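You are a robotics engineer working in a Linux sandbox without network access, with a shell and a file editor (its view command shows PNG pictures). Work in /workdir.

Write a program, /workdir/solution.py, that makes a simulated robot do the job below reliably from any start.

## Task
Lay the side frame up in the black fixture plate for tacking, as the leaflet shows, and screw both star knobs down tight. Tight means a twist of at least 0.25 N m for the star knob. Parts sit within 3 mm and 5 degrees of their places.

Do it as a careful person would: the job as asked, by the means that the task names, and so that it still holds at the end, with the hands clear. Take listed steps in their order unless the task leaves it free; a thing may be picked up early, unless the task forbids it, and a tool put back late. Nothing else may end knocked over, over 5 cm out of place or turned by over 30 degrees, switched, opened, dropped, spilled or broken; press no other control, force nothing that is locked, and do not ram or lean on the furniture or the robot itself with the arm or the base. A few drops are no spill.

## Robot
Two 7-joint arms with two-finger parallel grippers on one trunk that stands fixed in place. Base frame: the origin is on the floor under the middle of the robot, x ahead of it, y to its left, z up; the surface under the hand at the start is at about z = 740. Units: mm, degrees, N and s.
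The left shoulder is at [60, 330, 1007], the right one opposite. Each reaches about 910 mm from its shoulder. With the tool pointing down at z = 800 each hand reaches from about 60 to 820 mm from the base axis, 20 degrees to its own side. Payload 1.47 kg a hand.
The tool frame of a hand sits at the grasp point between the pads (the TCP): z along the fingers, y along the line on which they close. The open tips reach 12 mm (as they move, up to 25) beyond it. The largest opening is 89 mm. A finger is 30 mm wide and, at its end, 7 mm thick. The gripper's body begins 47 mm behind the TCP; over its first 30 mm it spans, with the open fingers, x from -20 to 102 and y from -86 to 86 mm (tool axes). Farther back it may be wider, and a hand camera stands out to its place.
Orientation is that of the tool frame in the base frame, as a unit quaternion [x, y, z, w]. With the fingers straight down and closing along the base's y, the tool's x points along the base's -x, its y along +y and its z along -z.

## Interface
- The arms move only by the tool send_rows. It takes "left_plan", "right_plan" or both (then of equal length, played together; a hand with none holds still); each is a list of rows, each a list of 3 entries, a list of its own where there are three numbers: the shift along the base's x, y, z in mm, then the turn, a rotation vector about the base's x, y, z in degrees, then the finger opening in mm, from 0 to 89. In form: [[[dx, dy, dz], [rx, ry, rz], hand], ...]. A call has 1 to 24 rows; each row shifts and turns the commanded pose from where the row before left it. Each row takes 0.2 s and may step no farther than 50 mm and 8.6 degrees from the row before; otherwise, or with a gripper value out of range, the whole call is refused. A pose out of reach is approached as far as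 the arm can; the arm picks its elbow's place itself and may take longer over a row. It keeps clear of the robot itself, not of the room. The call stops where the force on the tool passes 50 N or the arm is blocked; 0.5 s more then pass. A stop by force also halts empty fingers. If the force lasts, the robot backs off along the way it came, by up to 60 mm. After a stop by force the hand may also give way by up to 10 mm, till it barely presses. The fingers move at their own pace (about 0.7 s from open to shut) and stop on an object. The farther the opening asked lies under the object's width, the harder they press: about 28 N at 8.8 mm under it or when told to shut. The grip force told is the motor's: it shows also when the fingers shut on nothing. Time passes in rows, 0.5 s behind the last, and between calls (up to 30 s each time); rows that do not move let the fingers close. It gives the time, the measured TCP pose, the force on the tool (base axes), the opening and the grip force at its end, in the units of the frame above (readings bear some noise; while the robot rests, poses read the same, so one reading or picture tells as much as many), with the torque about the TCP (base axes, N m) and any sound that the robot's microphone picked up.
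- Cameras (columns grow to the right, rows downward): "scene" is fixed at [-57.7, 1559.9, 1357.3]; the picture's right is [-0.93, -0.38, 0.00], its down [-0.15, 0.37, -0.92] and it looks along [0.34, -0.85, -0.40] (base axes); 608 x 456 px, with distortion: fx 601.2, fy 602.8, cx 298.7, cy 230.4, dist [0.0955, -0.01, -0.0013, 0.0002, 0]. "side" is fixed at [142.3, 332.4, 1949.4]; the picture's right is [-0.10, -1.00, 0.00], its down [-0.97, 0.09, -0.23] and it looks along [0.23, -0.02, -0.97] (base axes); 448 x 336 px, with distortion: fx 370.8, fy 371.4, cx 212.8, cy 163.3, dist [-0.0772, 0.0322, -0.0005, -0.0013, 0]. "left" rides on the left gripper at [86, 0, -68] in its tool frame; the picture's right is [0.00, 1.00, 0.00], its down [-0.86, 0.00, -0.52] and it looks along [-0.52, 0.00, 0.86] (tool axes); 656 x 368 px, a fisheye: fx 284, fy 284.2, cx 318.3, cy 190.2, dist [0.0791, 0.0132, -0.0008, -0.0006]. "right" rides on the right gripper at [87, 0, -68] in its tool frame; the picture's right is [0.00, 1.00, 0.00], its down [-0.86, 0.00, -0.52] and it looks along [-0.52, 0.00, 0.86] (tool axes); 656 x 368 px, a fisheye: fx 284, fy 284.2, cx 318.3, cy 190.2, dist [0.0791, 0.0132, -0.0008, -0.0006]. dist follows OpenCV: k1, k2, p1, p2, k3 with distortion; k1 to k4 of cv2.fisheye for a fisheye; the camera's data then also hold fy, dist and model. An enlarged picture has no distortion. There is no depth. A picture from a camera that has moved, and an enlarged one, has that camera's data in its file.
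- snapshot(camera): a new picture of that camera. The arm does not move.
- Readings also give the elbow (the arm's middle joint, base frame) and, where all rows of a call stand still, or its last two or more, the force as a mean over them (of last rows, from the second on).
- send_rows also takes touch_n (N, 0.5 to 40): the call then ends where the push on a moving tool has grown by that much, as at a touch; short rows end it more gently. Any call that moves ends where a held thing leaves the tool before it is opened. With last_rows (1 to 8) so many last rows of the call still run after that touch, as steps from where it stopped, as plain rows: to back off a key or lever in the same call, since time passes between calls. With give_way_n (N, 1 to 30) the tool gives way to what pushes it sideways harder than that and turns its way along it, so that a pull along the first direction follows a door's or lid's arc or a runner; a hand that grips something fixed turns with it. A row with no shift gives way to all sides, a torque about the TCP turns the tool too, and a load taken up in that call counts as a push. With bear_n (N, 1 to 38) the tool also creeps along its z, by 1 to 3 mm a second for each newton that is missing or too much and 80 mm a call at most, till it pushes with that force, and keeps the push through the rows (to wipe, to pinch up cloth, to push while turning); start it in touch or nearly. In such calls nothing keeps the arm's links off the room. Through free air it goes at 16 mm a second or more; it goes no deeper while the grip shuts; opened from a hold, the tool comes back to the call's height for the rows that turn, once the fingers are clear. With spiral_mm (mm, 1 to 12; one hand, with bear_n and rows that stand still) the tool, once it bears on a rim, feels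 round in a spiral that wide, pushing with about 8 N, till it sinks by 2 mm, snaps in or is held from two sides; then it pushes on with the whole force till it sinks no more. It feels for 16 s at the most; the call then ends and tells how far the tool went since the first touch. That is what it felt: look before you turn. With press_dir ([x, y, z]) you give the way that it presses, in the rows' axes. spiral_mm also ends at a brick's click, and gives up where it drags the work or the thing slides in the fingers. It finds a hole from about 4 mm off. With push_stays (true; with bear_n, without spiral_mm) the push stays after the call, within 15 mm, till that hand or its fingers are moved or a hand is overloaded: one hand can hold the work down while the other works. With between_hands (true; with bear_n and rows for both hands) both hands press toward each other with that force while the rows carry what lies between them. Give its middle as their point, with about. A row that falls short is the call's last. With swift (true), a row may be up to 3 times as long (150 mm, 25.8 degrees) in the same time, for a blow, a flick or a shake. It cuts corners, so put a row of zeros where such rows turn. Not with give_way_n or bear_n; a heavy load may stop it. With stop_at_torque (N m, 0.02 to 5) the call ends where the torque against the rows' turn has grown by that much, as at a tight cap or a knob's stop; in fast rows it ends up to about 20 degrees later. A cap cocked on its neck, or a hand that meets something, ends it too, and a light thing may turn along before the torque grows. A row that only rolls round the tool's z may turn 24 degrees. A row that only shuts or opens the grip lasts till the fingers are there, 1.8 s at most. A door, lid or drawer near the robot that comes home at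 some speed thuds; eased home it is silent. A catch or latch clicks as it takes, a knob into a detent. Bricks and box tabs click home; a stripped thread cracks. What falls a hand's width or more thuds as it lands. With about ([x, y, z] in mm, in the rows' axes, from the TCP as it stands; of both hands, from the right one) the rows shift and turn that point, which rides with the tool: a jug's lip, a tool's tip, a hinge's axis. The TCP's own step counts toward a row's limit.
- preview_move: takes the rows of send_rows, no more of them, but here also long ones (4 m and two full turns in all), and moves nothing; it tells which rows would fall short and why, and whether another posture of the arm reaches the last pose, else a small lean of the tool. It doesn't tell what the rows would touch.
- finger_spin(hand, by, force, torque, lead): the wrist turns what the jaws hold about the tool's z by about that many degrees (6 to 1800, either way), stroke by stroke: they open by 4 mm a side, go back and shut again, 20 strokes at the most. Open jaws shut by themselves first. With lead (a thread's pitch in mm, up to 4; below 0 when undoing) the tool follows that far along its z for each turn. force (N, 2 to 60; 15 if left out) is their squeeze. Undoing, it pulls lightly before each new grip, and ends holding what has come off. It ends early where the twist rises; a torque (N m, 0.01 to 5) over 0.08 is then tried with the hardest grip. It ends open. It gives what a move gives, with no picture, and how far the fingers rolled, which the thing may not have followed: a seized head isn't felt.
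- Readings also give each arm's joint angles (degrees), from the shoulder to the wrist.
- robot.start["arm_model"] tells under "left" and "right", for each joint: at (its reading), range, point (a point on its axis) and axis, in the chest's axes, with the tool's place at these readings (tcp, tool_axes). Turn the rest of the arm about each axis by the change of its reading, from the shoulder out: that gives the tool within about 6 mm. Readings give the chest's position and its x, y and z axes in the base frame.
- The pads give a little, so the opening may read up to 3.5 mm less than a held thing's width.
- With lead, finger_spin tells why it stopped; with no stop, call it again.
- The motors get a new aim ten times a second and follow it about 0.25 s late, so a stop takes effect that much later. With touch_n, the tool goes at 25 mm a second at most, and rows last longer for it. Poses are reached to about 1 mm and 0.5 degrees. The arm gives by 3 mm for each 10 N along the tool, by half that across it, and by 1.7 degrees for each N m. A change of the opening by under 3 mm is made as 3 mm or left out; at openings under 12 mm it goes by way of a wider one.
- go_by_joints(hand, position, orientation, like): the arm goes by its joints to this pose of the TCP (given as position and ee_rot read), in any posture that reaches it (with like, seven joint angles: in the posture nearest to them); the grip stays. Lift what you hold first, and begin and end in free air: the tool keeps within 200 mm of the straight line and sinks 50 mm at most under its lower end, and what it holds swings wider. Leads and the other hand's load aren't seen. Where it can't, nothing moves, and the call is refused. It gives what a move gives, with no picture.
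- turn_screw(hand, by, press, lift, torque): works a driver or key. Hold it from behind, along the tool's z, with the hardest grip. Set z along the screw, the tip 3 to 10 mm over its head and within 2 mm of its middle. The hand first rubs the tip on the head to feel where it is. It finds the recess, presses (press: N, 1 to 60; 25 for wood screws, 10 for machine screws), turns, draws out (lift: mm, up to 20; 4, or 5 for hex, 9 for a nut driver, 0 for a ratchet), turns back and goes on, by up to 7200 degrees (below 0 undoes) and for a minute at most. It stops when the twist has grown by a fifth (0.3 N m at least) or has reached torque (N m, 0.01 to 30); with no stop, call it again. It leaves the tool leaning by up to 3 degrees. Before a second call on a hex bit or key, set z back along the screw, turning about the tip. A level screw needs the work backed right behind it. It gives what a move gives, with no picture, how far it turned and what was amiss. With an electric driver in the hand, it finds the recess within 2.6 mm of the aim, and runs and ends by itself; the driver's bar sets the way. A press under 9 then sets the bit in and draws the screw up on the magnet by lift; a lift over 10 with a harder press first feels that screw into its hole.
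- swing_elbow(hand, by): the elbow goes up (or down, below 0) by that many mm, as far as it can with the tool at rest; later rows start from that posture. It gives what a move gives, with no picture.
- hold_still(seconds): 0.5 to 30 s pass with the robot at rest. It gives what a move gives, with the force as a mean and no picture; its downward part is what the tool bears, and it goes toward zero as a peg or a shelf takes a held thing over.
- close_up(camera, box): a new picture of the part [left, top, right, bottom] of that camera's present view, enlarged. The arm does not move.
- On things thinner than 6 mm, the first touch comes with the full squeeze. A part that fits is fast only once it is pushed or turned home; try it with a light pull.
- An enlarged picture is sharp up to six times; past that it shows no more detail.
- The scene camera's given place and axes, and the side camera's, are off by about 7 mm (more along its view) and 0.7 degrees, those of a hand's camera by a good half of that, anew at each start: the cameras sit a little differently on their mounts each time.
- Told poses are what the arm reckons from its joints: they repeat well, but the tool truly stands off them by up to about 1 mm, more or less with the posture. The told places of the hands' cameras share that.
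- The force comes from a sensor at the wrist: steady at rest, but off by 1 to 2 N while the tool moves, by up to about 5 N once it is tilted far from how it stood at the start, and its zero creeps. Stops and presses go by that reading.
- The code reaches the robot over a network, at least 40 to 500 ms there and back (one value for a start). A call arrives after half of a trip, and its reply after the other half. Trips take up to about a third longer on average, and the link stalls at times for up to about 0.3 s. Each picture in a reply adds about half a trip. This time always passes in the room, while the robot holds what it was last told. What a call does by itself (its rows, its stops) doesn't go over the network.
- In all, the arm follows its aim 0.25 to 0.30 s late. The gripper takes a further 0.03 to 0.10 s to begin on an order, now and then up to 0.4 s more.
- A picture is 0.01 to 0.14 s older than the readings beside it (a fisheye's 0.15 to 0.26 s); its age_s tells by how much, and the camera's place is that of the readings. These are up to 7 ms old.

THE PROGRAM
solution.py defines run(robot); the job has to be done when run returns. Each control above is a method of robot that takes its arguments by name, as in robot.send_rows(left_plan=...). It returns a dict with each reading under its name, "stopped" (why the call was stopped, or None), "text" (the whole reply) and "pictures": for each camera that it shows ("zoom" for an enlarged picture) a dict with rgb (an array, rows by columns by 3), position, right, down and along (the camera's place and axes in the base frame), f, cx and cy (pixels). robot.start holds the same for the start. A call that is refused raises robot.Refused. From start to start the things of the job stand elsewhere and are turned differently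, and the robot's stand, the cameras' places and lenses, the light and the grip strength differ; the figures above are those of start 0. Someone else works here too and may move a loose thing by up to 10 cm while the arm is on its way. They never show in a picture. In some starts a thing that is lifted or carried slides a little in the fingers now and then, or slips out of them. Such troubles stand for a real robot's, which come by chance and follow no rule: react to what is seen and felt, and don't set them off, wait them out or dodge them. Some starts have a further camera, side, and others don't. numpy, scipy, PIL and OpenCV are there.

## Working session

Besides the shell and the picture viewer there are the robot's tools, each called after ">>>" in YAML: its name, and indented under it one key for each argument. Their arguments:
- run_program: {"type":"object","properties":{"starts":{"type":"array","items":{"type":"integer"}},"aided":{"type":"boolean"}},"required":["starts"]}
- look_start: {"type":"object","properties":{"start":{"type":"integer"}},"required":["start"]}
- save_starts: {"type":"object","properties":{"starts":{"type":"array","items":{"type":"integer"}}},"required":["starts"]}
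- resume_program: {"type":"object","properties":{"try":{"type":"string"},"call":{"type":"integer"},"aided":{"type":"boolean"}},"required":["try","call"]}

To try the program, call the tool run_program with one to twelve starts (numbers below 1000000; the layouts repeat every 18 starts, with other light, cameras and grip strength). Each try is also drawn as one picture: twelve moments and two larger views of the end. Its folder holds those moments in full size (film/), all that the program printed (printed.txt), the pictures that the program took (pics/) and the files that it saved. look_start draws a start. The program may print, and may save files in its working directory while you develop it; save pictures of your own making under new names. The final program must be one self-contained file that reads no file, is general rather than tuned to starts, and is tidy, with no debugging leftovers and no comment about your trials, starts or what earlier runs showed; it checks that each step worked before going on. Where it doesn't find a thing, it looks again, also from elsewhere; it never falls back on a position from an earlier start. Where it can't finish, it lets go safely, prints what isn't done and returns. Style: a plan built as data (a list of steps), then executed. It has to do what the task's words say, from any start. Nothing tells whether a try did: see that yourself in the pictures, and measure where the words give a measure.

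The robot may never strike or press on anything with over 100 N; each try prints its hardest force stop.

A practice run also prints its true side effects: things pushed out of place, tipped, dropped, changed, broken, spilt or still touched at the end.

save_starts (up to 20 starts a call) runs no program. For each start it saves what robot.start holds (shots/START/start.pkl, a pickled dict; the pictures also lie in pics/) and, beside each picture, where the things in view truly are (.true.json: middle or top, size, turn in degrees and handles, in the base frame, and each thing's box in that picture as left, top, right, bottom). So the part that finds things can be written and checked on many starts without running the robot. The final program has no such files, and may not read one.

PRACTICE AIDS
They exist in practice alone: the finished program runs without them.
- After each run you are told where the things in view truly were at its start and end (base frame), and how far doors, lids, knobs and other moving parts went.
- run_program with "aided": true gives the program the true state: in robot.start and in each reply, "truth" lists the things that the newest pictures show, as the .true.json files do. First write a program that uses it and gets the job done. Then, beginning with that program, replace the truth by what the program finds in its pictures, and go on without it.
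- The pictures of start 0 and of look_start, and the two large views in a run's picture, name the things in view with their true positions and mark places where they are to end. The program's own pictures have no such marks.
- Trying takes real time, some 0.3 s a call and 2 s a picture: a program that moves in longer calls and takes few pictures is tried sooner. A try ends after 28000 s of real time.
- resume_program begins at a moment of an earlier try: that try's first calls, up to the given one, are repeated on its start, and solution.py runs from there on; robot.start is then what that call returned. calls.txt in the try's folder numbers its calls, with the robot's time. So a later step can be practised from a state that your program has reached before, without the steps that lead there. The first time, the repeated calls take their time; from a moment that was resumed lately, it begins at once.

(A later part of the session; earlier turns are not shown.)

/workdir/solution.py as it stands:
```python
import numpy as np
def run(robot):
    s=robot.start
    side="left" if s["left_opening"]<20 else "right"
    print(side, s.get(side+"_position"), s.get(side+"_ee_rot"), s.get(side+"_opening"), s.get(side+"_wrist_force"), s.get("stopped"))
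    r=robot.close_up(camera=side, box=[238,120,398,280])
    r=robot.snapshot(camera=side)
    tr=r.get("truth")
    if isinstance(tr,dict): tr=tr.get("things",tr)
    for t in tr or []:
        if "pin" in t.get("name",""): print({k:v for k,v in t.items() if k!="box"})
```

>>> resume_program:
  try: "036_start232"
  call: 133
  aided: true

```text
start 232: the program ran to its end; ended at 333 s after 2 calls; force stops 0; side effects: fx pin1 is still touched; picture: runs/038_start232/film.png
truly, at the start (base frame, mm): locating pin middle [254.0, 36.0, 782.0], turned 160.0 degrees; corner gusset middle [293.0, 385.0, 751.0], turned -175.0 degrees; locating pin middle [580.0, -207.0, 782.0], turned 85.0 degrees; corner gusset middle [419.0, 407.0, 751.0], turned 162.0 degrees; locating pin middle [605.0, -159.0, 782.0], turned 149.0 degrees; corner gusset middle [606.0, 417.0, 751.0], turned -164.0 degrees; locating pin middle [380.0, -52.0, 782.0], turned -46.0 degrees; corner gusset middle [290.0, 165.0, 751.0], turned 100.0 degrees; short cross tube middle [271.0, -104.0, 760.0], turned 6.0 degrees; short cross tube middle [278.0, -353.0, 760.0], turned 163.0 degrees; short cross tube middle [523.0, -373.0, 760.0], turned 167.0 degrees; drilled rail middle [405.0, 510.0, 760.0], turned 0.0 degrees; clamp bar middle [418.0, -180.0, 747.0], turned -90.0 degrees; thrust collar middle [280.0, -22.0, 746.0], turned 58.0 degrees; drilled rail middle [403.0, 659.0, 760.0], turned 170.0 degrees; clamp bar middle [475.0, -157.0, 747.0], turned -90.0 degrees
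truly, at the end (base frame, mm): locating pin middle [535.0, 10.0, 789.0], turned -169.0 degrees; corner gusset middle [293.0, 385.0, 751.0], turned -175.0 degrees; locating pin middle [375.0, 289.0, 805.0], turned 148.0 degrees; corner gusset middle [419.0, 407.0, 751.0], turned 162.0 degrees; locating pin middle [605.0, -159.0, 782.0], turned 149.0 degrees; corner gusset middle [606.0, 417.0, 751.0], turned -164.0 degrees; locating pin middle [535.0, 290.0, 789.0], turned -5.0 degrees; corner gusset middle [290.0, 165.0, 751.0], turned 100.0 degrees; short cross tube middle [271.0, -104.0, 760.0], turned 6.0 degrees; short cross tube middle [278.0, -353.0, 760.0], turned 163.0 degrees; short cross tube middle [523.0, -373.0, 760.0], turned 167.0 degrees; drilled rail middle [405.0, 510.0, 760.0], turned 0.0 degrees; clamp bar middle [418.0, -180.0, 747.0], turned -90.0 degrees; thrust collar middle [280.0, -22.0, 746.0], turned 58.0 degrees; drilled rail middle [403.0, 659.0, 760.0], turned 170.0 degrees; clamp bar middle [475.0, -157.0, 747.0], turned -90.0 degrees
left [371.4, 289.1, 830.4] [0.983, 0.128, 0.127, -0.018] 9.6 [-0.4, 1.0, 0.1] stopped in row 8 (left hand): the force on the tool changed by as much as was asked; the commanded pose now lies on the row's line, as far along as the tool got
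{'name': 'locating pin', 'centre': [535.0, 10.0, 789.0], 'size': [22.0, 22.0, 84.0], 'yaw': -169.0, 'tilt': 0, 'foot_top_z': [747.0, 831.0]}
{'name': 'locating pin', 'centre': [375.0, 289.0, 805.0], 'size': [22.0, 22.0, 84.0], 'yaw': 148.0, 'tilt': 0, 'foot_top_z': [763.0, 847.0]}
{'name': 'locating pin', 'centre': [605.0, -159.0, 782.0], 'size': [22.0, 22.0, 84.0], 'yaw': 149.0, 'tilt': 0, 'foot_top_z': [740.0, 824.0]}
{'name': 'locating pin', 'centre': [535.0, 290.0, 789.0], 'size': [22.0, 22.0, 84.0], 'yaw': -5.0, 'tilt': 0, 'foot_top_z': [747.0, 831.0]}
```

```bash
cd /workdir && cp tmp/solution_final2.py solution.py; python3 - <<'E'
import cv2,numpy as np,glob
a=cv2.imread(sorted(glob.glob('/workdir/runs/037_start232/pics/*_zoom.png'))[-1]); b=cv2.imread(sorted(glob.glob('/workdir/runs/037_start232/pics/*_right.png'))[-1])
a=cv2.resize(a,(368,368)); cv2.imwrite('/workdir/tmp/a.png',np.hstack([a,b]))
E
```

```text
Traceback (most recent call last):
  File "<stdin>", line 2, in <module>
IndexError: list index out of range
```

View /workdir/tmp/a.png

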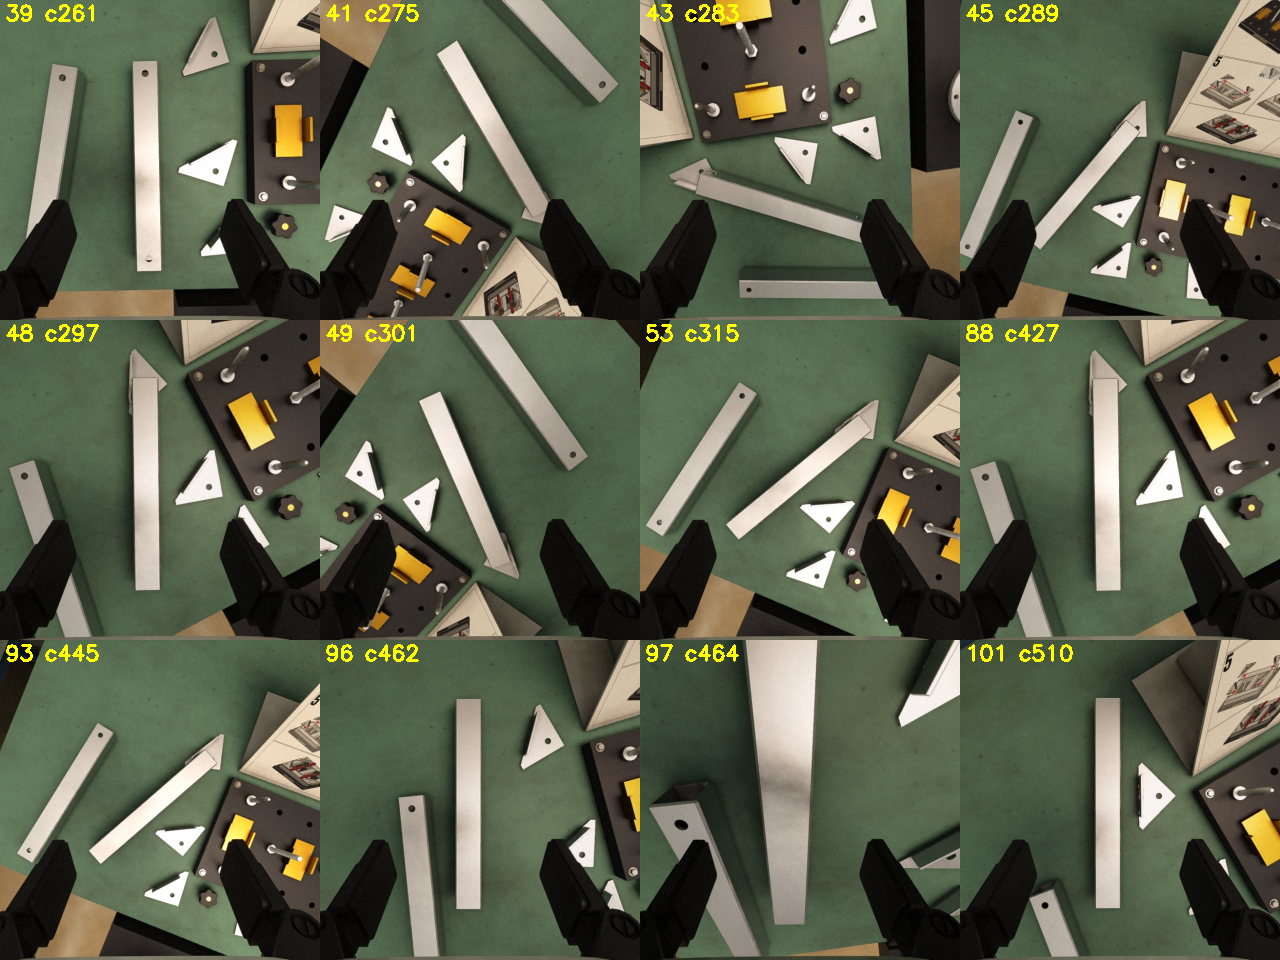

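```bash
cd /workdir; ls; md5sum solution.py tmp/solution_final2.py; wc -l src/*.py; ls runs | tail -20
```

```text
build.sh
dev.py
ed.py
fv.py
last.py
lint.py
m0.py
m1.py
m2.py
m3.py
m4.py
mont.py
pics
pics.py
runs
seg.sh
shots
sm.sh
solution.py
src
start0
t1.py
t10.py
t11.py
t12.py
t13.py
t14.py
t15.py
t16.py
t17.py
t18.py
t19.py
t2.py
t20.py
t21.py
t22.py
t23.py
t24.py
t25.py
t26.py
t27.py
t28.py
t29.py
t3.py
t30.py
t31.py
t32.py
t33.py
t34.py
t35.py
t36.py
t37.py
t38.py
t39.py
t4.py
t40.py
t41.py
t42.py
t43.py
t44.py
t45.py
t46.py
t47.py
t48.py
t5.py
t50.py
t51.py
t52.py
t6.py
t7.py
t8.py
t9.py
tmp
tr.py
tr.sh
tv.py
x1.py
x2.py
x3.py
x4.py
x5.py
x6.py
xlib.py
572e85a5739b50f1c80ca3f84bafabf8  solution.py
572e85a5739b50f1c80ca3f84bafabf8  tmp/solution_final2.py
   118 src/a_geom.py
   163 src/b_parts.py
   285 src/c_view.py
    91 src/d_kin.py
   340 src/e_hand.py
    99 src/f_tipped.py
    79 src/g_bench.py
   236 src/h_plan.py
   481 src/i_job.py
   158 src/z_debug.py
  2050 total
032_start217
032_start218
032_start219
032_start220
032_start221
033_start219
034_start219
035_start222
035_start223
035_start224
035_start225
035_start226
035_start227
036_start228
036_start229
036_start230
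036_start231
036_start232
036_start233
038_start232
```

```bash
cd /workdir; cat src/b_parts.py src/c_view.py
```

```text
# ---------------------------------------------------------------- parts

def oblong(length, width, x=0.0, y=0.0):
    return np.array([[-1, -1], [1, -1], [1, 1], [-1, 1]]) * [length / 2, width / 2] + [x, y]


def disc(radius, x=0.0, y=0.0, count=24):
    """A polygon whose sides touch the circle."""
    angle = np.arange(count) * 2 * np.pi / count
    return radius / np.cos(np.pi / count) * np.c_[np.cos(angle), np.sin(angle)] + [x, y]


def prism(outline, bottom, top):
    return np.array([[x, y, z] for z in (bottom, top) for x, y in outline])


def drum(radius, bottom, top, x=0.0, y=0.0):
    return prism(disc(0.985 * radius, x, y, 12), bottom, top)


def square_tube(length):
    """A 40 mm tube along x, with rounded corners."""
    section = np.array([[20, 17.6], [17.6, 20]])
    section = np.vstack([section @ frame(yaw=yaw)[:2, :2].T for yaw in range(0, 360, 90)])
    return apply(frame(z=20, pitch=90), prism(section, -length / 2, length / 2))


def edge(a, b, front, back, spacing):
    """Points from a to b, each with its stretch of the edge and two directions.

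    A point shows where the camera lies towards just one of these directions.
    """
    count = int(np.clip(np.linalg.norm(b - a) / spacing, 1, 24))
    return [[a + (b - a) * (k + 0.5) / count, (b - a) / count, front, back] for k in range(count)]


def rim(outline, z, side=0, pose=np.eye(4)):
    """The edges of a level outline.

    They show from above (side 0), or only where the wall under them faces the
    camera (1) or is turned away from it (-1).
    """
    corners, rows = np.c_[outline, np.full(len(outline), z)], []
    for a, b in zip(corners, np.roll(corners, -1, axis=0)):
        rows += edge(a, b, side * np.cross(b - a, UP) if side else UP, np.zeros(3), 3)
    return moved(pose, np.array(rows))


def contours(solid):
    """The edges of a prism; they show where they are a part of its silhouette."""
    low, high = np.split(solid, 2)
    axis, rows = unit(high[0] - low[0]), []
    walls = unit(np.cross(np.roll(low, -1, axis=0) - low, axis))
    for k, wall in enumerate(walls):
        rows += edge(low[k - 1], low[k], walls[k - 1], -axis, 7) + edge(high[k - 1], high[k], walls[k - 1], axis, 7)
        rows += edge(low[k], high[k], walls[k - 1], wall, 7)
    return np.array(rows)


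def moved(pose, edges):
    edges = edges @ pose[:3, :3].T
    edges[:, 0] += pose[:3, 3]
    return edges


def in_sight(edges, eyes):
    """Which of the edges show from this eye, or from each of several."""
    front, back = (eyes @ edges[:, k].T > np.sum(edges[:, k] * edges[:, 0], axis=1) for k in (2, 3))
    return front ^ back


@dataclass(eq=False)
class Shape:
    """How a thing looks and what room it takes; its origin lies on what it stands on."""
    name: str
    colour: str
    level: float             # height of the faces that show this colour from above
    faces: list              # their outlines; one that lies inside another is a hole
    edges: list
    solids: list
    period: float = 180.0    # the turn after which it looks the same; 0 if it is round
    rolls: tuple = (0,)      # the same for turns about its x axis
    tints: tuple = ()        # the colours of the solids, where these are other ones

    def __post_init__(self):
        self.edges = np.vstack(self.edges)
        self.ends = self.edges[abs(unit(self.edges[:, 1])[:, 0]) < 0.5] if self.period == 180 else self.edges
        parts = [self.edges] + [contours(solid) for solid in self.solids]
        self.lines = np.vstack(parts)
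        self.owners = np.repeat(np.arange(len(parts)) - 1, [len(part) for part in parts])
        self.points = self.lines[self.owners >= 0, 0]
        self.corners = np.vstack(self.solids)
        self.middle = (self.corners.min(axis=0) + self.corners.max(axis=0)) / 2
        self.radius = np.linalg.norm(self.corners[:, :2], axis=1).max()
        self.tints = self.tints or (self.colour,) * len(self.solids)
        self.walls = [np.unique(ConvexHull(solid).equations.round(4), axis=0) for solid in self.solids]

    def drawing(self, eyes):
        """The edges and the silhouette as seen from the eyes: for each line its eye, its number and its ray."""
        eye, number = np.nonzero(in_sight(self.lines, eyes))
        points, owners = self.lines[number, 0], self.owners[number]
        rays, outer = unit(eyes[eye] - points), np.full(len(eye), True)
        for solid, walls in enumerate(self.walls):
            others = outer & (owners >= 0) & (owners != solid)
            slopes = rays[others] @ walls[:, :3].T + 1e-9
            reach = -(points[others] @ walls[:, :3].T + walls[:, 3]) / slopes
            entry, leaving = np.where(slopes < 0, reach, -np.inf), np.where(slopes > 0, reach, np.inf)
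            outer[others] = entry.max(axis=1) > leaving.min(axis=1)
        return eye[outer], number[outer], rays[outer]


@dataclass(eq=False)
class Thing:
    shape: Shape
    pose: np.ndarray
    tipped: bool = False     # it does not stand flat on the bench or the plate
    set_aside: bool = False

    @property
    def solids(self):
        return [apply(self.pose, solid) for solid in self.shape.solids]


SEATS = (140, 0, -140)
STUDS = (62, -62)
CORNERS = ((1, 1), (1, -1), (-1, 1), (-1, -1))
PLATE = Shape(
    "fixture plate", "yellow", 33, [oblong(80, 44, 0, y) for y in SEATS],
    [rim(oblong(230, 380), 25, -1)] + [rim(oblong(80, 41, 0, y), 33) for y in SEATS]
    + [rim(disc(6.25, x, y, 12), 25) for x in (80, -80) for y in range(-140, 141, 70)],
    [prism(oblong(230, 380), 0, 25)] + [prism(oblong(80, 41, 0, y), 25, 33) for y in SEATS]
    + [prism(oblong(36, 54, 0, y), 25, 45) for y in SEATS]
    + [drum(7, 25, 32, 102 * x, 177 * y) for x, y in CORNERS]
    + [drum(radius, 25, top, 0, y) for y in STUDS for radius, top in ((10, 34), (5, 109))],
    tints=("dark",) + ("yellow",) * 6 + ("metal",) * 8)
RACK = Shape("pin rack", "blue", 20, [oblong(190, 30)], [rim(oblong(190, 30), 20)],
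             [prism(oblong(190, 30), 0, 23)])
SHEET = frame(pitch=-61)
LEAFLET = Shape("leaflet", "metal", 8, [oblong(10, 420, 5)], [rim(oblong(297, 420, 148.5), 0, pose=SHEET)],
                [prism(oblong(214 - z / 2.1, 430, 108 + z / 4.2), 0, z + 10) for z in range(0, 270, 10)],
                tints=("any",) * 27)
COLUMN = Shape("arm's column", "metal", 0, [], [rim(disc(52), 0)], [drum(52, 0, 360)])

PIN = Shape("pin", "metal", 26, [disc(11)], [rim(disc(10.75), 25), rim(disc(2.05, count=12), 84)],
            [drum(6, 0, 18), drum(11, 18, 26), drum(5, 26, 84)], 0)
RAIL = Shape("rail", "metal", 40, [oblong(318, 36)],
             [rim(oblong(317.6, 36.4), 40), rim(disc(5.1, 140), 40), rim(disc(5.1, -140), 40)],
             [square_tube(320)], rolls=(0, 180))
TUBE = Shape("cross tube", "metal", 40, [oblong(117, 36)], [rim(oblong(116.5, 36.4), 40)],
             [square_tube(119)], rolls=(0, 90, 180, 270))
BLANK = np.array([[-28.6, 0], [28.3, -57], [34, -51.3], [34, 51.3], [28.3, 57]])
GUSSET = Shape("gusset", "metal", 3, [BLANK, disc(5.4)],
               [rim(BLANK, 3.8), rim(disc(5.15), 3.8), rim(oblong(3.3, 69.5, 31.85), 22.9)],
               [prism(BLANK, 0, 3), prism(oblong(4, 70, 31.9), 0, 22)], 360)
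BAR = Shape("clamp bar", "red", 14, [oblong(190, 22), disc(5.5)],
            [rim(oblong(190, 22), 14), rim(disc(5.5), 14)], [prism(oblong(190, 22), 0, 14)], rolls=(0, 180))
COLLAR = Shape("collar", "yellow", 12, [disc(12.2)],
               [rim(disc(12.1), 12), rim(disc(5.9), 12)], [drum(12.5, 0, 12)], 0, (0, 180))
STAR = disc(1, count=48) * (18.75 + 2.1 * np.cos(np.arange(48) * np.pi / 4))[:, None]
KNOB = Shape("star knob", "yellow", 24, [disc(5)], [rim(disc(5.1), 25), rim(STAR, 23.4, -1), rim(STAR, 13.2, 1)],
             [drum(11, 0, 11), prism(STAR[::2], 11, 23.5), drum(6, 23.5, 24)], 60, tints=("dark", "dark", "yellow"))


# ---------------------------------------------------------------- pictures

EYE = frame(86, 0, -68)
GREEN = np.float32([80, 125, 100])


def fingertip(opening):
    """How far the tips reach beyond the TCP."""
    return np.interp(opening, [0, 20, 40, 60, 75, 89], [24.5, 25.2, 24, 21, 17, 12])


def gripper(opening):
    """The hand as boxes in the tool frame: fingers, links and body, then four that its camera cannot see."""
    tip, half = fingertip(opening), opening / 2
    steps = [(30, 7, 0, 9), (30, 13, 9, 40), (30, 18, 40, 48)]
    steps += [(30 if k < 2 else 16, 18 + (34 - opening / 9) * (k + 1) / 4, 48 + (4 + opening / 21) * k, 90)
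              for k in range(4)]
    boxes = [prism(oblong(wide, thick, 0, side * (half + thick / 2)), tip - back, tip - front)
             for side in (1, -1) for wide, thick, front, back in steps]
    return boxes + [prism(oblong(60, 104, 5), -120, -47),
                    prism(oblong(30, 50, 83), -100, -64), prism(oblong(76, 50, 73), -110, -76),
                    prism(oblong(30, 70, -42), -120, -80), prism(oblong(100, 100), -290, -120)]


def ramp(value, low, high):
    return np.clip((value - low) / (high - low), 0, 1)


def chroma(rgb):
    """The green channel, between the logarithms of red and of blue over it."""
    r, g, b = np.moveaxis(rgb, 2, 0)
    return np.log(r / g), g, np.log(b / g)


def sample(image, pixels):
    pixels = pixels.astype(np.float32)
    return cv2.remap(image, pixels[..., 0], pixels[..., 1], cv2.INTER_LINEAR)


class View:
    """An enlarged picture of a hand camera, with the place that it was taken from."""

    def __init__(self, picture, tool, opening, mount):
        self.rgb = picture["rgb"]
        self.focal, self.centre = picture["f"], np.array([picture["cx"], picture["cy"]])
        self.told = frame(*picture["position"])
        axes = np.transpose([picture["right"], picture["down"], picture["along"]])
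        self.told[:3, :3] = Rotation.from_matrix(axes).as_matrix()
        self.tool, self.opening = tool, opening
        self.tone = cv2.GaussianBlur(16 * np.sqrt(np.float32(self.rgb) + 4), (0, 0), 0.8)
        self.remount(mount)

    def remount(self, mount):
        """Applies the error of the camera's seat on the hand, and masks the hand out."""
        self.pose = self.mounted(mount)
        clear = np.pad(np.ones(np.subtract(self.rgb.shape[:2], 8), np.float32), 4)
        for box in gripper(self.opening)[:-4]:
            self.paint(clear, apply(self.tool, np.c_[box[:, :2], np.maximum(box[:, 2], -70)]), 0)
        self.clear = clear

    def mounted(self, mount):
        eye = self.tool @ EYE
        return eye @ nudge(mount) @ inverse(eye) @ self.told

    def project(self, points, pose=None):
        pose = self.pose if pose is None else pose
        local = (points - pose[:3, 3]) @ pose[:3, :3]
        return local[..., :2] / np.maximum(local[..., 2:], 5) * self.focal + self.centre

    def paint(self, image, points, value):
        cv2.fillConvexPoly(image, cv2.convexHull(self.project(points).astype(np.int32)), value)

    def scale(self, pose):
        """Pixels to the millimetre at this pose."""
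        return self.focal / np.linalg.norm(pose[:3, 3] - self.pose[:3, 3])

    def trace(self, edges):
        """The edges' pixels, their normals in the picture, and which of them are in sight."""
        pixels = self.project(edges[:, 0])
        tangents = unit(self.project(edges[:, 0] + 0.1 * edges[:, 1]) - pixels)
        shown = in_sight(edges, self.pose[:3, 3]) & (sample(self.clear, pixels[None])[0] > 0.9)
        return pixels, tangents[:, ::-1] * [1, -1], shown

    def match(self, edges, reach):
        """The pixels to which the edges snap within reach, their normals, and which were found."""
        pixels, normals, shown = self.trace(edges)
        steps = np.arange(-reach - 1, reach + 1.1, 0.5)
        lines = pixels[:, None] + steps[:, None] * normals[:, None]
        profile = sum(sample(self.tone, lines + k * normals[:, None, ::-1] * [1, -1]) for k in (-1.5, 0, 1.5))
        slope, steps = np.linalg.norm(profile[:, 2:] - profile[:, :-2], axis=2) / 3, steps[1:-1]
        best = np.argmax((slope * np.exp(-0.5 * (steps / reach) ** 2))[:, 1:-1], axis=1) + 1
        before, peak, after = (slope[np.arange(len(best)), best + k] for k in (-1, 0, 1))
        found = shown & (peak >= before) & (peak >= after) & (peak > 5)
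        offset = steps[best] + 0.25 * found * (before - after) / np.minimum(before - 2 * peak + after, -1e-6)
        return pixels + offset[:, None] * normals, normals, found

    def contrast(self, edges, poses):
        """How well the edges lie on the picture's own, for each of many poses."""
        pixels = self.project(apply_each(poses, edges[:, 0]))
        _, normals, shown = self.trace(moved(poses[len(poses) // 2], edges))
        slope = np.linalg.norm(sample(self.tone, pixels + 1.5 * normals)
                               - sample(self.tone, pixels - 1.5 * normals), axis=2)
        return np.sum(slope / (slope + 30) * (sample(self.clear, pixels) > 0.9) * shown, axis=1)

    @cached_property
    def masks(self):
        """Soft masks of the colours, after balancing the picture on the green bench."""
        rgb = cv2.GaussianBlur(np.float32(self.rgb), (0, 0), 0.8) + 6
        glare = ramp(rgb[..., :2].min(axis=2), 235, 255)
        r, g, b = chroma(rgb)
        bench = (r + b < -0.33) & (r < -0.08) & (b < -0.02) & (b > -0.45) & (g > 45)
        if bench.mean() > 0.02:
            tint = GREEN / np.median(rgb[bench], axis=0)
            r, g, b = chroma(rgb * (tint + (tint[1] - tint) * ramp(rgb.min(axis=2, keepdims=True), 215, 250)))
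        grey = ramp(r, -0.30, -0.18) * ramp(r, 0.28, 0.18) * ramp(b, -0.40, -0.28) * ramp(b, 0.32, 0.2)
        masks = {"metal": grey * ramp(g, 85, 125),
                 "red": ramp(r, 0.2, 0.36) * ramp(g * np.exp(r), 40, 60) * ramp(b, -0.5, -0.3),
                 "yellow": ramp(b - 0.3 * glare, -0.35, -0.6) * ramp(r, -0.3, -0.15) * ramp(g, 50, 80),
                 "dark": ramp(g, 85, 60) * ramp(r, -0.28, -0.16) * ramp(r, 0.3, 0.2),
                 "blue": ramp(b, 0.25, 0.45),
                 "green": ramp(r, -0.22, -0.32) * ramp(b, 0.1, -0.02),
                 "lit": ramp(g, 45, 75),
                 "glare": glare}
        return {colour: np.uint8(255 * mask) for colour, mask in masks.items()}

    def mask(self, colour):
        return self.masks[colour] / np.float32(255)


def fit(views, edges, pose, spread):
    """Moves a pose till its edges lie on the pictures' edges; spread tells how far it may shift and turn."""
    spread, free = np.array(spread, float), np.flatnonzero(spread)
    arm = np.linalg.norm(edges[:, 0], axis=1).mean()
    counts = np.minimum(spread * np.repeat([1, np.radians(arm)], 3) * views[0].scale(pose) // 2.5, 9).astype(int)
    grid = np.array(list(product(*(np.arange(-n, n + 1) * s / max(n, 1) for n, s in zip(counts, spread)))))
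    score = sum(view.contrast(edges, pose @ nudge(grid)) for view in views)
    six = grid[np.argmax(score * (1 - 0.03 * np.sum((grid[:, free] / spread[free]) ** 2, axis=1)))]

    def posed(values):
        six[free] = values
        return pose @ nudge(six)

    def misses(values, matches):
        points = apply(posed(values), edges[:, 0])
        return np.concatenate([values / spread[free]] + [
            np.sum((view.project(points) - pixels) * normals, axis=1)[found]
            for view, (pixels, normals, found) in zip(views, matches)])

    values = six[free]
    for reach in (4, 2.5, 2):
        matches = [view.match(moved(posed(values), edges), reach) for view in views]
        values = least_squares(misses, values, args=(matches,), loss="cauchy", f_scale=reach / 4, max_nfev=12).x
    return posed(values)


def support(views, edges, pose):
    """The share of the edges in sight that the pictures bear out, and the share that is in sight."""
    edges = moved(pose, edges)
    shown = np.array([view.trace(edges)[2] for view in views])
    borne = []
    for view in views:
        pixels, _, found = view.match(edges, 3)
        misses = np.linalg.norm(pixels - view.project(edges[:, 0]), axis=1)
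        borne.append(found & (misses < max(1.2, 0.65 * view.scale(pose))))
    return np.sum(borne) / max(shown.sum(), 1), shown.any(axis=0).mean()


def confirm(view, thing, shift):
    """The thing's pose, if the view shows it within shift of where it should be, ends and all; else None."""
    shape = thing.shape
    pose = fit([view], shape.edges, thing.pose, leeway(shape, shift))
    borne, shown = support([view], shape.ends, pose)
    return pose if support([view], shape.edges, pose)[0] > 0.4 and (borne > 0.3 or shown < 0.2) else None


class Chart:
    """A level grid over a part of the bench; rows run along x, columns along y."""

    def __init__(self, low, high, step=1.5):
        self.low, self.step = np.array(low, float), step
        self.size = tuple(np.ceil((high - self.low) / step).astype(int))

    def cells(self, points):
        return (np.asarray(points)[..., :2] - self.low) / self.step

    def paint(self, image, points, value):
        outline = cv2.convexHull(np.round(16 * self.cells(points)[:, ::-1]).astype(np.int32))
        return cv2.fillConvexPoly(image, outline, float(value), cv2.LINE_8, 4)

    def picture(self, views, colour, z):
        """The colour's mask as all views together show it at this height."""
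        points = np.dstack([*(np.indices(self.size) * self.step + self.low[:, None, None]), np.full(self.size, z)])
        total, weight = np.zeros((2, *self.size), np.float32)
        for view in views:
            pixels, eye = view.project(points), view.pose[:3, 3]
            steep = (eye[2] - z) / np.linalg.norm(points - eye, axis=2)
            share = sample(view.clear, pixels) * steep ** 8
            if colour != "metal":
                share *= 1 - 0.95 * sample(view.mask("glare"), pixels)
            total += share * sample(view.mask(colour), pixels)
            weight += share
        return total / np.maximum(weight, 1e-6)


def stencil(shape, yaw, step):
    """Weights that give the mean over the shape's faces less the mean over a band round them."""
    half = np.ceil((np.linalg.norm(np.vstack(shape.faces), axis=1).max() + 8) / step) * step
    chart = Chart([-half] * 2, np.full(2, half + step / 2), step / 3)
    inside = np.zeros(np.add(chart.size, 1), np.float32)
    for face in shape.faces:
        outline = face @ frame(yaw=yaw)[:2, :2].T + step / 3
        inside = np.abs(inside - chart.paint(np.zeros_like(inside), outline, 1))
    outside = cv2.distanceTransform((inside == 0).astype(np.uint8), cv2.DIST_L2, 3) * step / 3
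    band = ((outside > 1) & (outside < 6)).astype(np.float32)
    count = int(round(2 * half / step)) + 1
    weights = cv2.resize(inside / inside.sum() - band / band.sum(), (count, count), interpolation=cv2.INTER_AREA)
    return 2 * weights / np.abs(weights).sum()


def candidates(views, shape, chart, taken=()):
    """Poses on the bench at which the views show the shape's colour in its outline, best first."""
    mask = chart.picture(views, shape.colour, BENCH + shape.level)
    for outline in taken:
        chart.paint(mask, outline, 0)
    turns = wrap(np.arange(0, shape.period, np.degrees(7 / shape.radius)), shape.period) if shape.period > 60 else [0]
    best, best_turn = np.full((2, *chart.size), -1, np.float32)
    for turn in turns:
        score = cv2.filter2D(mask, -1, stencil(shape, turn, chart.step), borderType=cv2.BORDER_CONSTANT)
        best_turn[score > best] = turn
        best = np.maximum(best, score)
    peaks = np.argwhere((best == ndimage.maximum_filter(best, 13)) & (best > 0.3))
    return sorted(((float(best[i, j]), frame(*(chart.low + chart.step * np.array([i, j])), BENCH, best_turn[i, j]))
                   for i, j in peaks), key=lambda peak: -peak[0])


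def calibrate(views, plate):
    """The plate's pose, and the error of the camera's seat that makes all views of it agree."""
    def posed(values):
        return plate @ frame(values[0], values[1], 0, values[2])

    def misses(values, matches):
        points = apply(posed(values), PLATE.edges[:, 0])
        return np.concatenate([values[3:] / [6, 6, 6, 0.6, 0.6, 0.6]] + [
            np.sum((view.project(points, view.mounted(values[3:])) - pixels) * normals, axis=1)[found]
            for view, (pixels, normals, found) in zip(views, matches)])

    values = np.zeros(9)
    for spread, reach in ((16, 8), (12, 6), (6, 4), (3, 3), (1, 2)):
        poses = [fit([view], PLATE.edges, posed(values), [spread, spread, 0, 0, 0, spread / 8]) for view in views]
        poses = [fit([view], PLATE.edges, pose, [2, 2, spread, 0, 0, 0]) for view, pose in zip(views, poses)]
        matches = [view.match(moved(pose, PLATE.edges), reach) for view, pose in zip(views, poses)]
        values = least_squares(misses, values, args=(matches,), loss="cauchy", f_scale=reach / 2.5).x
        for view in views:
            view.remount(values[3:])
    return posed(values), values[3:]


def likeness(view, shape, pose):
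    """How much one view shows of the shape's colour inside its outline and not round it."""
    weights = stencil(shape, heading(pose), 1.5)
    half = 0.75 * (len(weights) - 1)
    chart = Chart(pose[:2, 3] - half, pose[:2, 3] + half + 0.75)
    return np.sum(weights * chart.picture([view], shape.colour, pose[2, 3] + shape.level))


def leeway(shape, shift):
    """The spread for a fit of a thing that lies flat and is known to within shift."""
    turn = 0 if not shape.period else 30 if shape.period == 60 else np.degrees(1.3 * shift / shape.radius)
    return [shift, shift, 0, 0, 0, turn]


def examine(views, shape, pose):
    """The pose as the best of the nearest views shows it, and how sure that is (0 to 1)."""
    def worth(view):
        ray = view.pose[:3, 3] - pose[:3, 3]
        return view.trace(moved(pose, shape.edges))[2].mean() * ray[2] / np.linalg.norm(ray)

    results = []
    for view in sorted(views, key=worth)[-3:]:
        fitted = fit([view], shape.edges, pose, leeway(shape, 5))
        borne, shown = support([view], shape.edges, fitted)
        results.append((borne * min(1, shown / 0.55) * min(1, likeness(view, shape, fitted) / 0.7), fitted))
    return max(results, key=lambda result: result[0])
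```

```bash
cd /workdir; cat src/f_tipped.py src/g_bench.py
```

```text
# ---------------------------------------------------------------- parts that have fallen

def strangeness(view, things, outline, colour):
    """How much each pixel looks like an unknown thing of this colour; NaN where that cannot be told."""
    unsure, other, bench = range(3)
    expected = np.full(view.clear.shape, unsure, np.uint8)
    view.paint(expected, np.c_[outline, np.full(len(outline), BENCH)], bench)
    solids = [pair for thing in things for pair in zip(thing.solids, thing.shape.tints)]
    for solid, tint in sorted(solids, key=lambda pair: pair[0][:, 2].max()):
        view.paint(expected, solid, unsure)
        if tint not in (colour, "any"):
            view.paint(expected, solid[solid[:, 2] > solid[:, 2].max() - 3], other)
    expected = cv2.erode(expected, np.ones((7, 7), np.uint8))
    off_green = (1 - view.mask("green")) * (1 if colour == "dark" else 0.7 * view.mask("lit"))
    mask = np.maximum(view.mask(colour), off_green * (expected == bench))
    return np.where((expected != unsure) & (view.clear > 0), mask, np.nan).astype(np.float32)


def blurred(mask, size):
    known = ~np.isnan(mask)
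    total, weight = (cv2.GaussianBlur(image, (0, 0), size) for image in (np.nan_to_num(mask), np.float32(known)))
    return np.where(known, total / np.maximum(weight, 0.5), np.nan)


def look_up(view, image, points):
    column, row = np.moveaxis(np.clip(view.project(points) + 0.5, 0, len(image) - 1).astype(int), -1, 0)
    return image[row, column]


def strange_points(views, masks, relief, centre, reach):
    """Points just above the known things round the centre, and how strange all the views find them."""
    steps = np.arange(-reach, reach, 4.0)
    points = np.array(np.meshgrid(centre[0] + steps, centre[1] + steps, np.arange(5, 50, 10.0))).reshape(3, -1).T
    points[:, 2] += relief.height(points)
    values = np.array([look_up(view, blurred(mask, 3), points) for view, mask in zip(views, masks)])
    return points, np.nansum(values, axis=0) / np.maximum(np.sum(values >= 0, axis=0), 0.7 * len(views))


def outline_match(views, masks, shape, poses, depth):
    """For each pose, how much of its lines the pictures bear out at this depth, and how long they are."""
    points, stretches, fronts, backs = np.moveaxis(shape.lines, 1, 0)
    borne, length = np.zeros((2, len(poses)))
    for view, mask in zip(views, masks):
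        p, e, rays = shape.drawing(apply_each(inverse(poses), view.pose[None, :3, 3])[:, 0])
        normals = np.cross(stretches[e], rays)
        outward = depth * unit(normals) * np.sign(np.sum(normals * (fronts + backs)[e], axis=1, keepdims=True))
        sides = apply_each(poses[p], np.stack([points[e] - outward, points[e] + outward], axis=1))
        image = np.dstack([blurred(mask, 0.6 * depth * view.scale(poses[0])), view.tone, view.clear])
        values = look_up(view, image, sides)
        step, weight = values[:, 0] - values[:, 1], np.linalg.norm(normals, axis=1) * values[:, :, 4].min(axis=1)
        contrast = 1 - 30 / (30 + np.linalg.norm(step[:, 1:4], axis=1))
        parting = np.where(shape.owners[e] < 0, 0.6 * contrast, np.nan_to_num(step[:, 0]))
        borne += np.bincount(p, (parting + contrast) / 2 * weight, len(poses))
        length += np.bincount(p, weight, len(poses))
    return borne, length


def fit_any_pose(views, masks, shape, relief, centre):
    """The pose in which a thing of this shape best explains the masks, and how sure that is (0 to 1).

    Random poses through the strange points are bred on, with ever smaller changes. A pose
    counts for less if the thing would sag to some side before it met a support.
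    """
    random, middle = np.random.default_rng(), frame(*shape.middle)
    body = random.permutation(shape.points)[:150]
    arms = np.linalg.norm(np.cross(np.eye(3)[:, None], body - shape.middle), axis=2).max(axis=1)

    def judged(poses, depth):
        points = apply_each(poses, body)
        gaps = points[..., 2] - relief.height(points) + 1
        lifts = np.maximum(-gaps.min(axis=1), 0)
        sides = (points - apply_each(poses, shape.middle[None]))[..., :2] @ disc(1, count=8).T > -4
        sag = np.where(sides, gaps[..., None], 100).min(axis=1).max(axis=1) + lifts
        poses[:, 2, 3] += lifts
        borne, length = outline_match(views, masks, shape, poses, depth)
        return borne * (1 - 0.3 * ramp(sag, 2 + depth, 15 + 4 * depth)) - length * 0.3 / max(depth / 2, 1)

    seeds, strange = strange_points(views, masks, relief, centre, arms.max() + 40)
    weights = strange.astype(float) ** 6 + 1e-12
    poses = np.tile(np.eye(4), (20000, 1, 1))
    poses[:, :3, :3] = Rotation.from_quat(random.normal(size=(len(poses), 4))).as_matrix()
    heights = np.ptp(apply_each(poses, shape.corners)[..., 2], axis=1)
    poses = poses[np.argsort(heights - random.exponential(25, len(poses)))[:4000]]
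    poses[:, :3, 3] = (random.choice(seeds, len(poses), p=weights / weights.sum())
                       - apply_each(poses, random.choice(body, (len(poses), 1)))[:, 0])
    poses = poses[np.argsort(-judged(poses, 5))[:24]]
    for depth in np.geomspace(6, 0.9, 30):
        changes = random.normal(size=(len(poses) * 40, 6)) * depth * np.r_[1.5, 1.5, 1.5, np.degrees(2 / arms)]
        changes *= random.random(changes.shape) < 0.5
        changes[::40] = 0
        brood = np.repeat(poses, 40, axis=0) @ middle @ nudge(changes) @ inverse(middle)
        scores = judged(brood, depth).reshape(-1, 40)
        best = np.argsort(-scores.max(axis=1))[:max(6, len(poses) - 1)]
        poses = brood[40 * best + scores.argmax(axis=1)[best]]
    borne, length = outline_match(views, masks, shape, poses[:1], 1.5)
    poses = [poses[0] @ middle @ frame(roll=roll) @ inverse(middle) for roll in shape.rolls]
    return max(poses, key=lambda pose: pose[2, 2]), borne[0] / max(length[0], 1)


# ---------------------------------------------------------------- the bench

class Bench:
    """What is known to stand where."""

    def __init__(self, hands):
        self.fixed = [Thing(COLUMN, frame(*hand.chain.shoulder[:2], BENCH)) for hand in hands]
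        self.loose = []
        self.leads = []  # points near which a missing part was last known to be
        self.outline = None

    def relief(self, without=(), adding=()):
        return Relief([thing for thing in (*self.fixed, *self.loose, *adding) if thing not in without], self.outline)

    def map_outline(self, views, plate):
        """The bench's top is the green that reaches up to the plate."""
        chart = Chart([100, -800], [1100, 1100], 4)
        green = ndimage.binary_opening(chart.picture(views, "green", BENCH) > 0.6, iterations=3)
        labels, _ = ndimage.label(chart.paint(green.astype(np.uint8), apply(plate, 1.4 * PLATE.corners), 1))
        top = np.argwhere(green & (labels == np.argmax(np.bincount(labels[green]))))
        self.outline = cv2.convexHull((chart.low + chart.step * top).astype(np.float32))[:, 0]

    def forget(self, thing):
        self.fixed, self.loose = ([other for other in things if other is not thing]
                                  for things in (self.fixed, self.loose))

    def lose(self, thing):
        """Forgets a thing, so that it is looked for anew from where it was."""
        self.forget(thing)
        self.leads.append(apply(thing.pose, thing.shape.middle))

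    def strike_off(self, views):
        """Forgets the loose things that ought to be in plain view, but are not there; tells whether it did."""
        count = len(self.loose)
        for thing in self.loose:
            plain = [view for view in views if unit(view.pose[:3, 3] - thing.pose[:3, 3])[2] > 0.8
                     and support([view], thing.shape.edges, thing.pose)[1] > 0.55 and not thing.tipped]
            if plain and all(confirm(view, thing, 5) is None for view in plain):
                self.lose(thing)
        return len(self.loose) < count

    def find(self, views, shape, count):
        """Up to count things of this shape, not yet known, that stand freely on the bench."""
        chart = Chart(self.outline.min(axis=0) - 60, self.outline.max(axis=0) + 60, 2)
        taken = [solid for thing in self.fixed + self.loose for solid in thing.solids]
        peaks = [pose for _, pose in candidates(views, shape, chart, taken) if within(self.outline, pose[:3, 3]) > -15]
        results = [examine(views, shape, pose) for pose in peaks[:count + 6]]
        found = []
        for sureness, pose in sorted(results, key=lambda result: -result[0]):
            if sureness > 0.55 and len(found) < count:
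                if self.relief(adding=found).height(apply(pose, shape.edges[:, 0])).max() < BENCH + 2:
                    found.append(Thing(shape, pose))
        return found

    def masks(self, views, shape):
        return [strangeness(view, self.fixed + self.loose, self.outline, shape.tints[0]) for view in views]

    def strange_spot(self, views, shape, centre, but):
        """Where the views most plainly show something unknown of the shape's colour, or None."""
        points, strange = strange_points(views, self.masks(views, shape), self.relief(), centre, 300)
        strange -= np.linalg.norm(points[:, :2] - centre[:2], axis=1) / 1500
        for spot in but:
            strange[np.linalg.norm(points[:, :2] - spot[:2], axis=1) < 45] = 0
        return points[np.argmax(strange)] if strange.max() > 0.45 else None

    def find_fallen(self, views, shape, spot):
        """The thing of this shape that lies about the spot in any pose, or None."""
        masks, relief = self.masks(views, shape), self.relief()
        results = [fit_any_pose(views, masks, shape, relief, spot) for _ in range(2)]
        pose, sureness = max(results, key=lambda result: result[1])
        leaflet = Relief([thing for thing in self.fixed if thing.shape is LEAFLET], self.outline)
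        is_printed = leaflet.height(apply(pose, shape.middle)) > BENCH
        if sureness < 0.35 or is_printed:
            return None
        flat = frame(*pose[:2, 3], BENCH, heading(pose))
        is_flat = np.linalg.norm(apply(pose, shape.corners) - apply(flat, shape.corners), axis=1).max() < 4
        return Thing(shape, flat) if is_flat else Thing(shape, pose, tipped=True)
```

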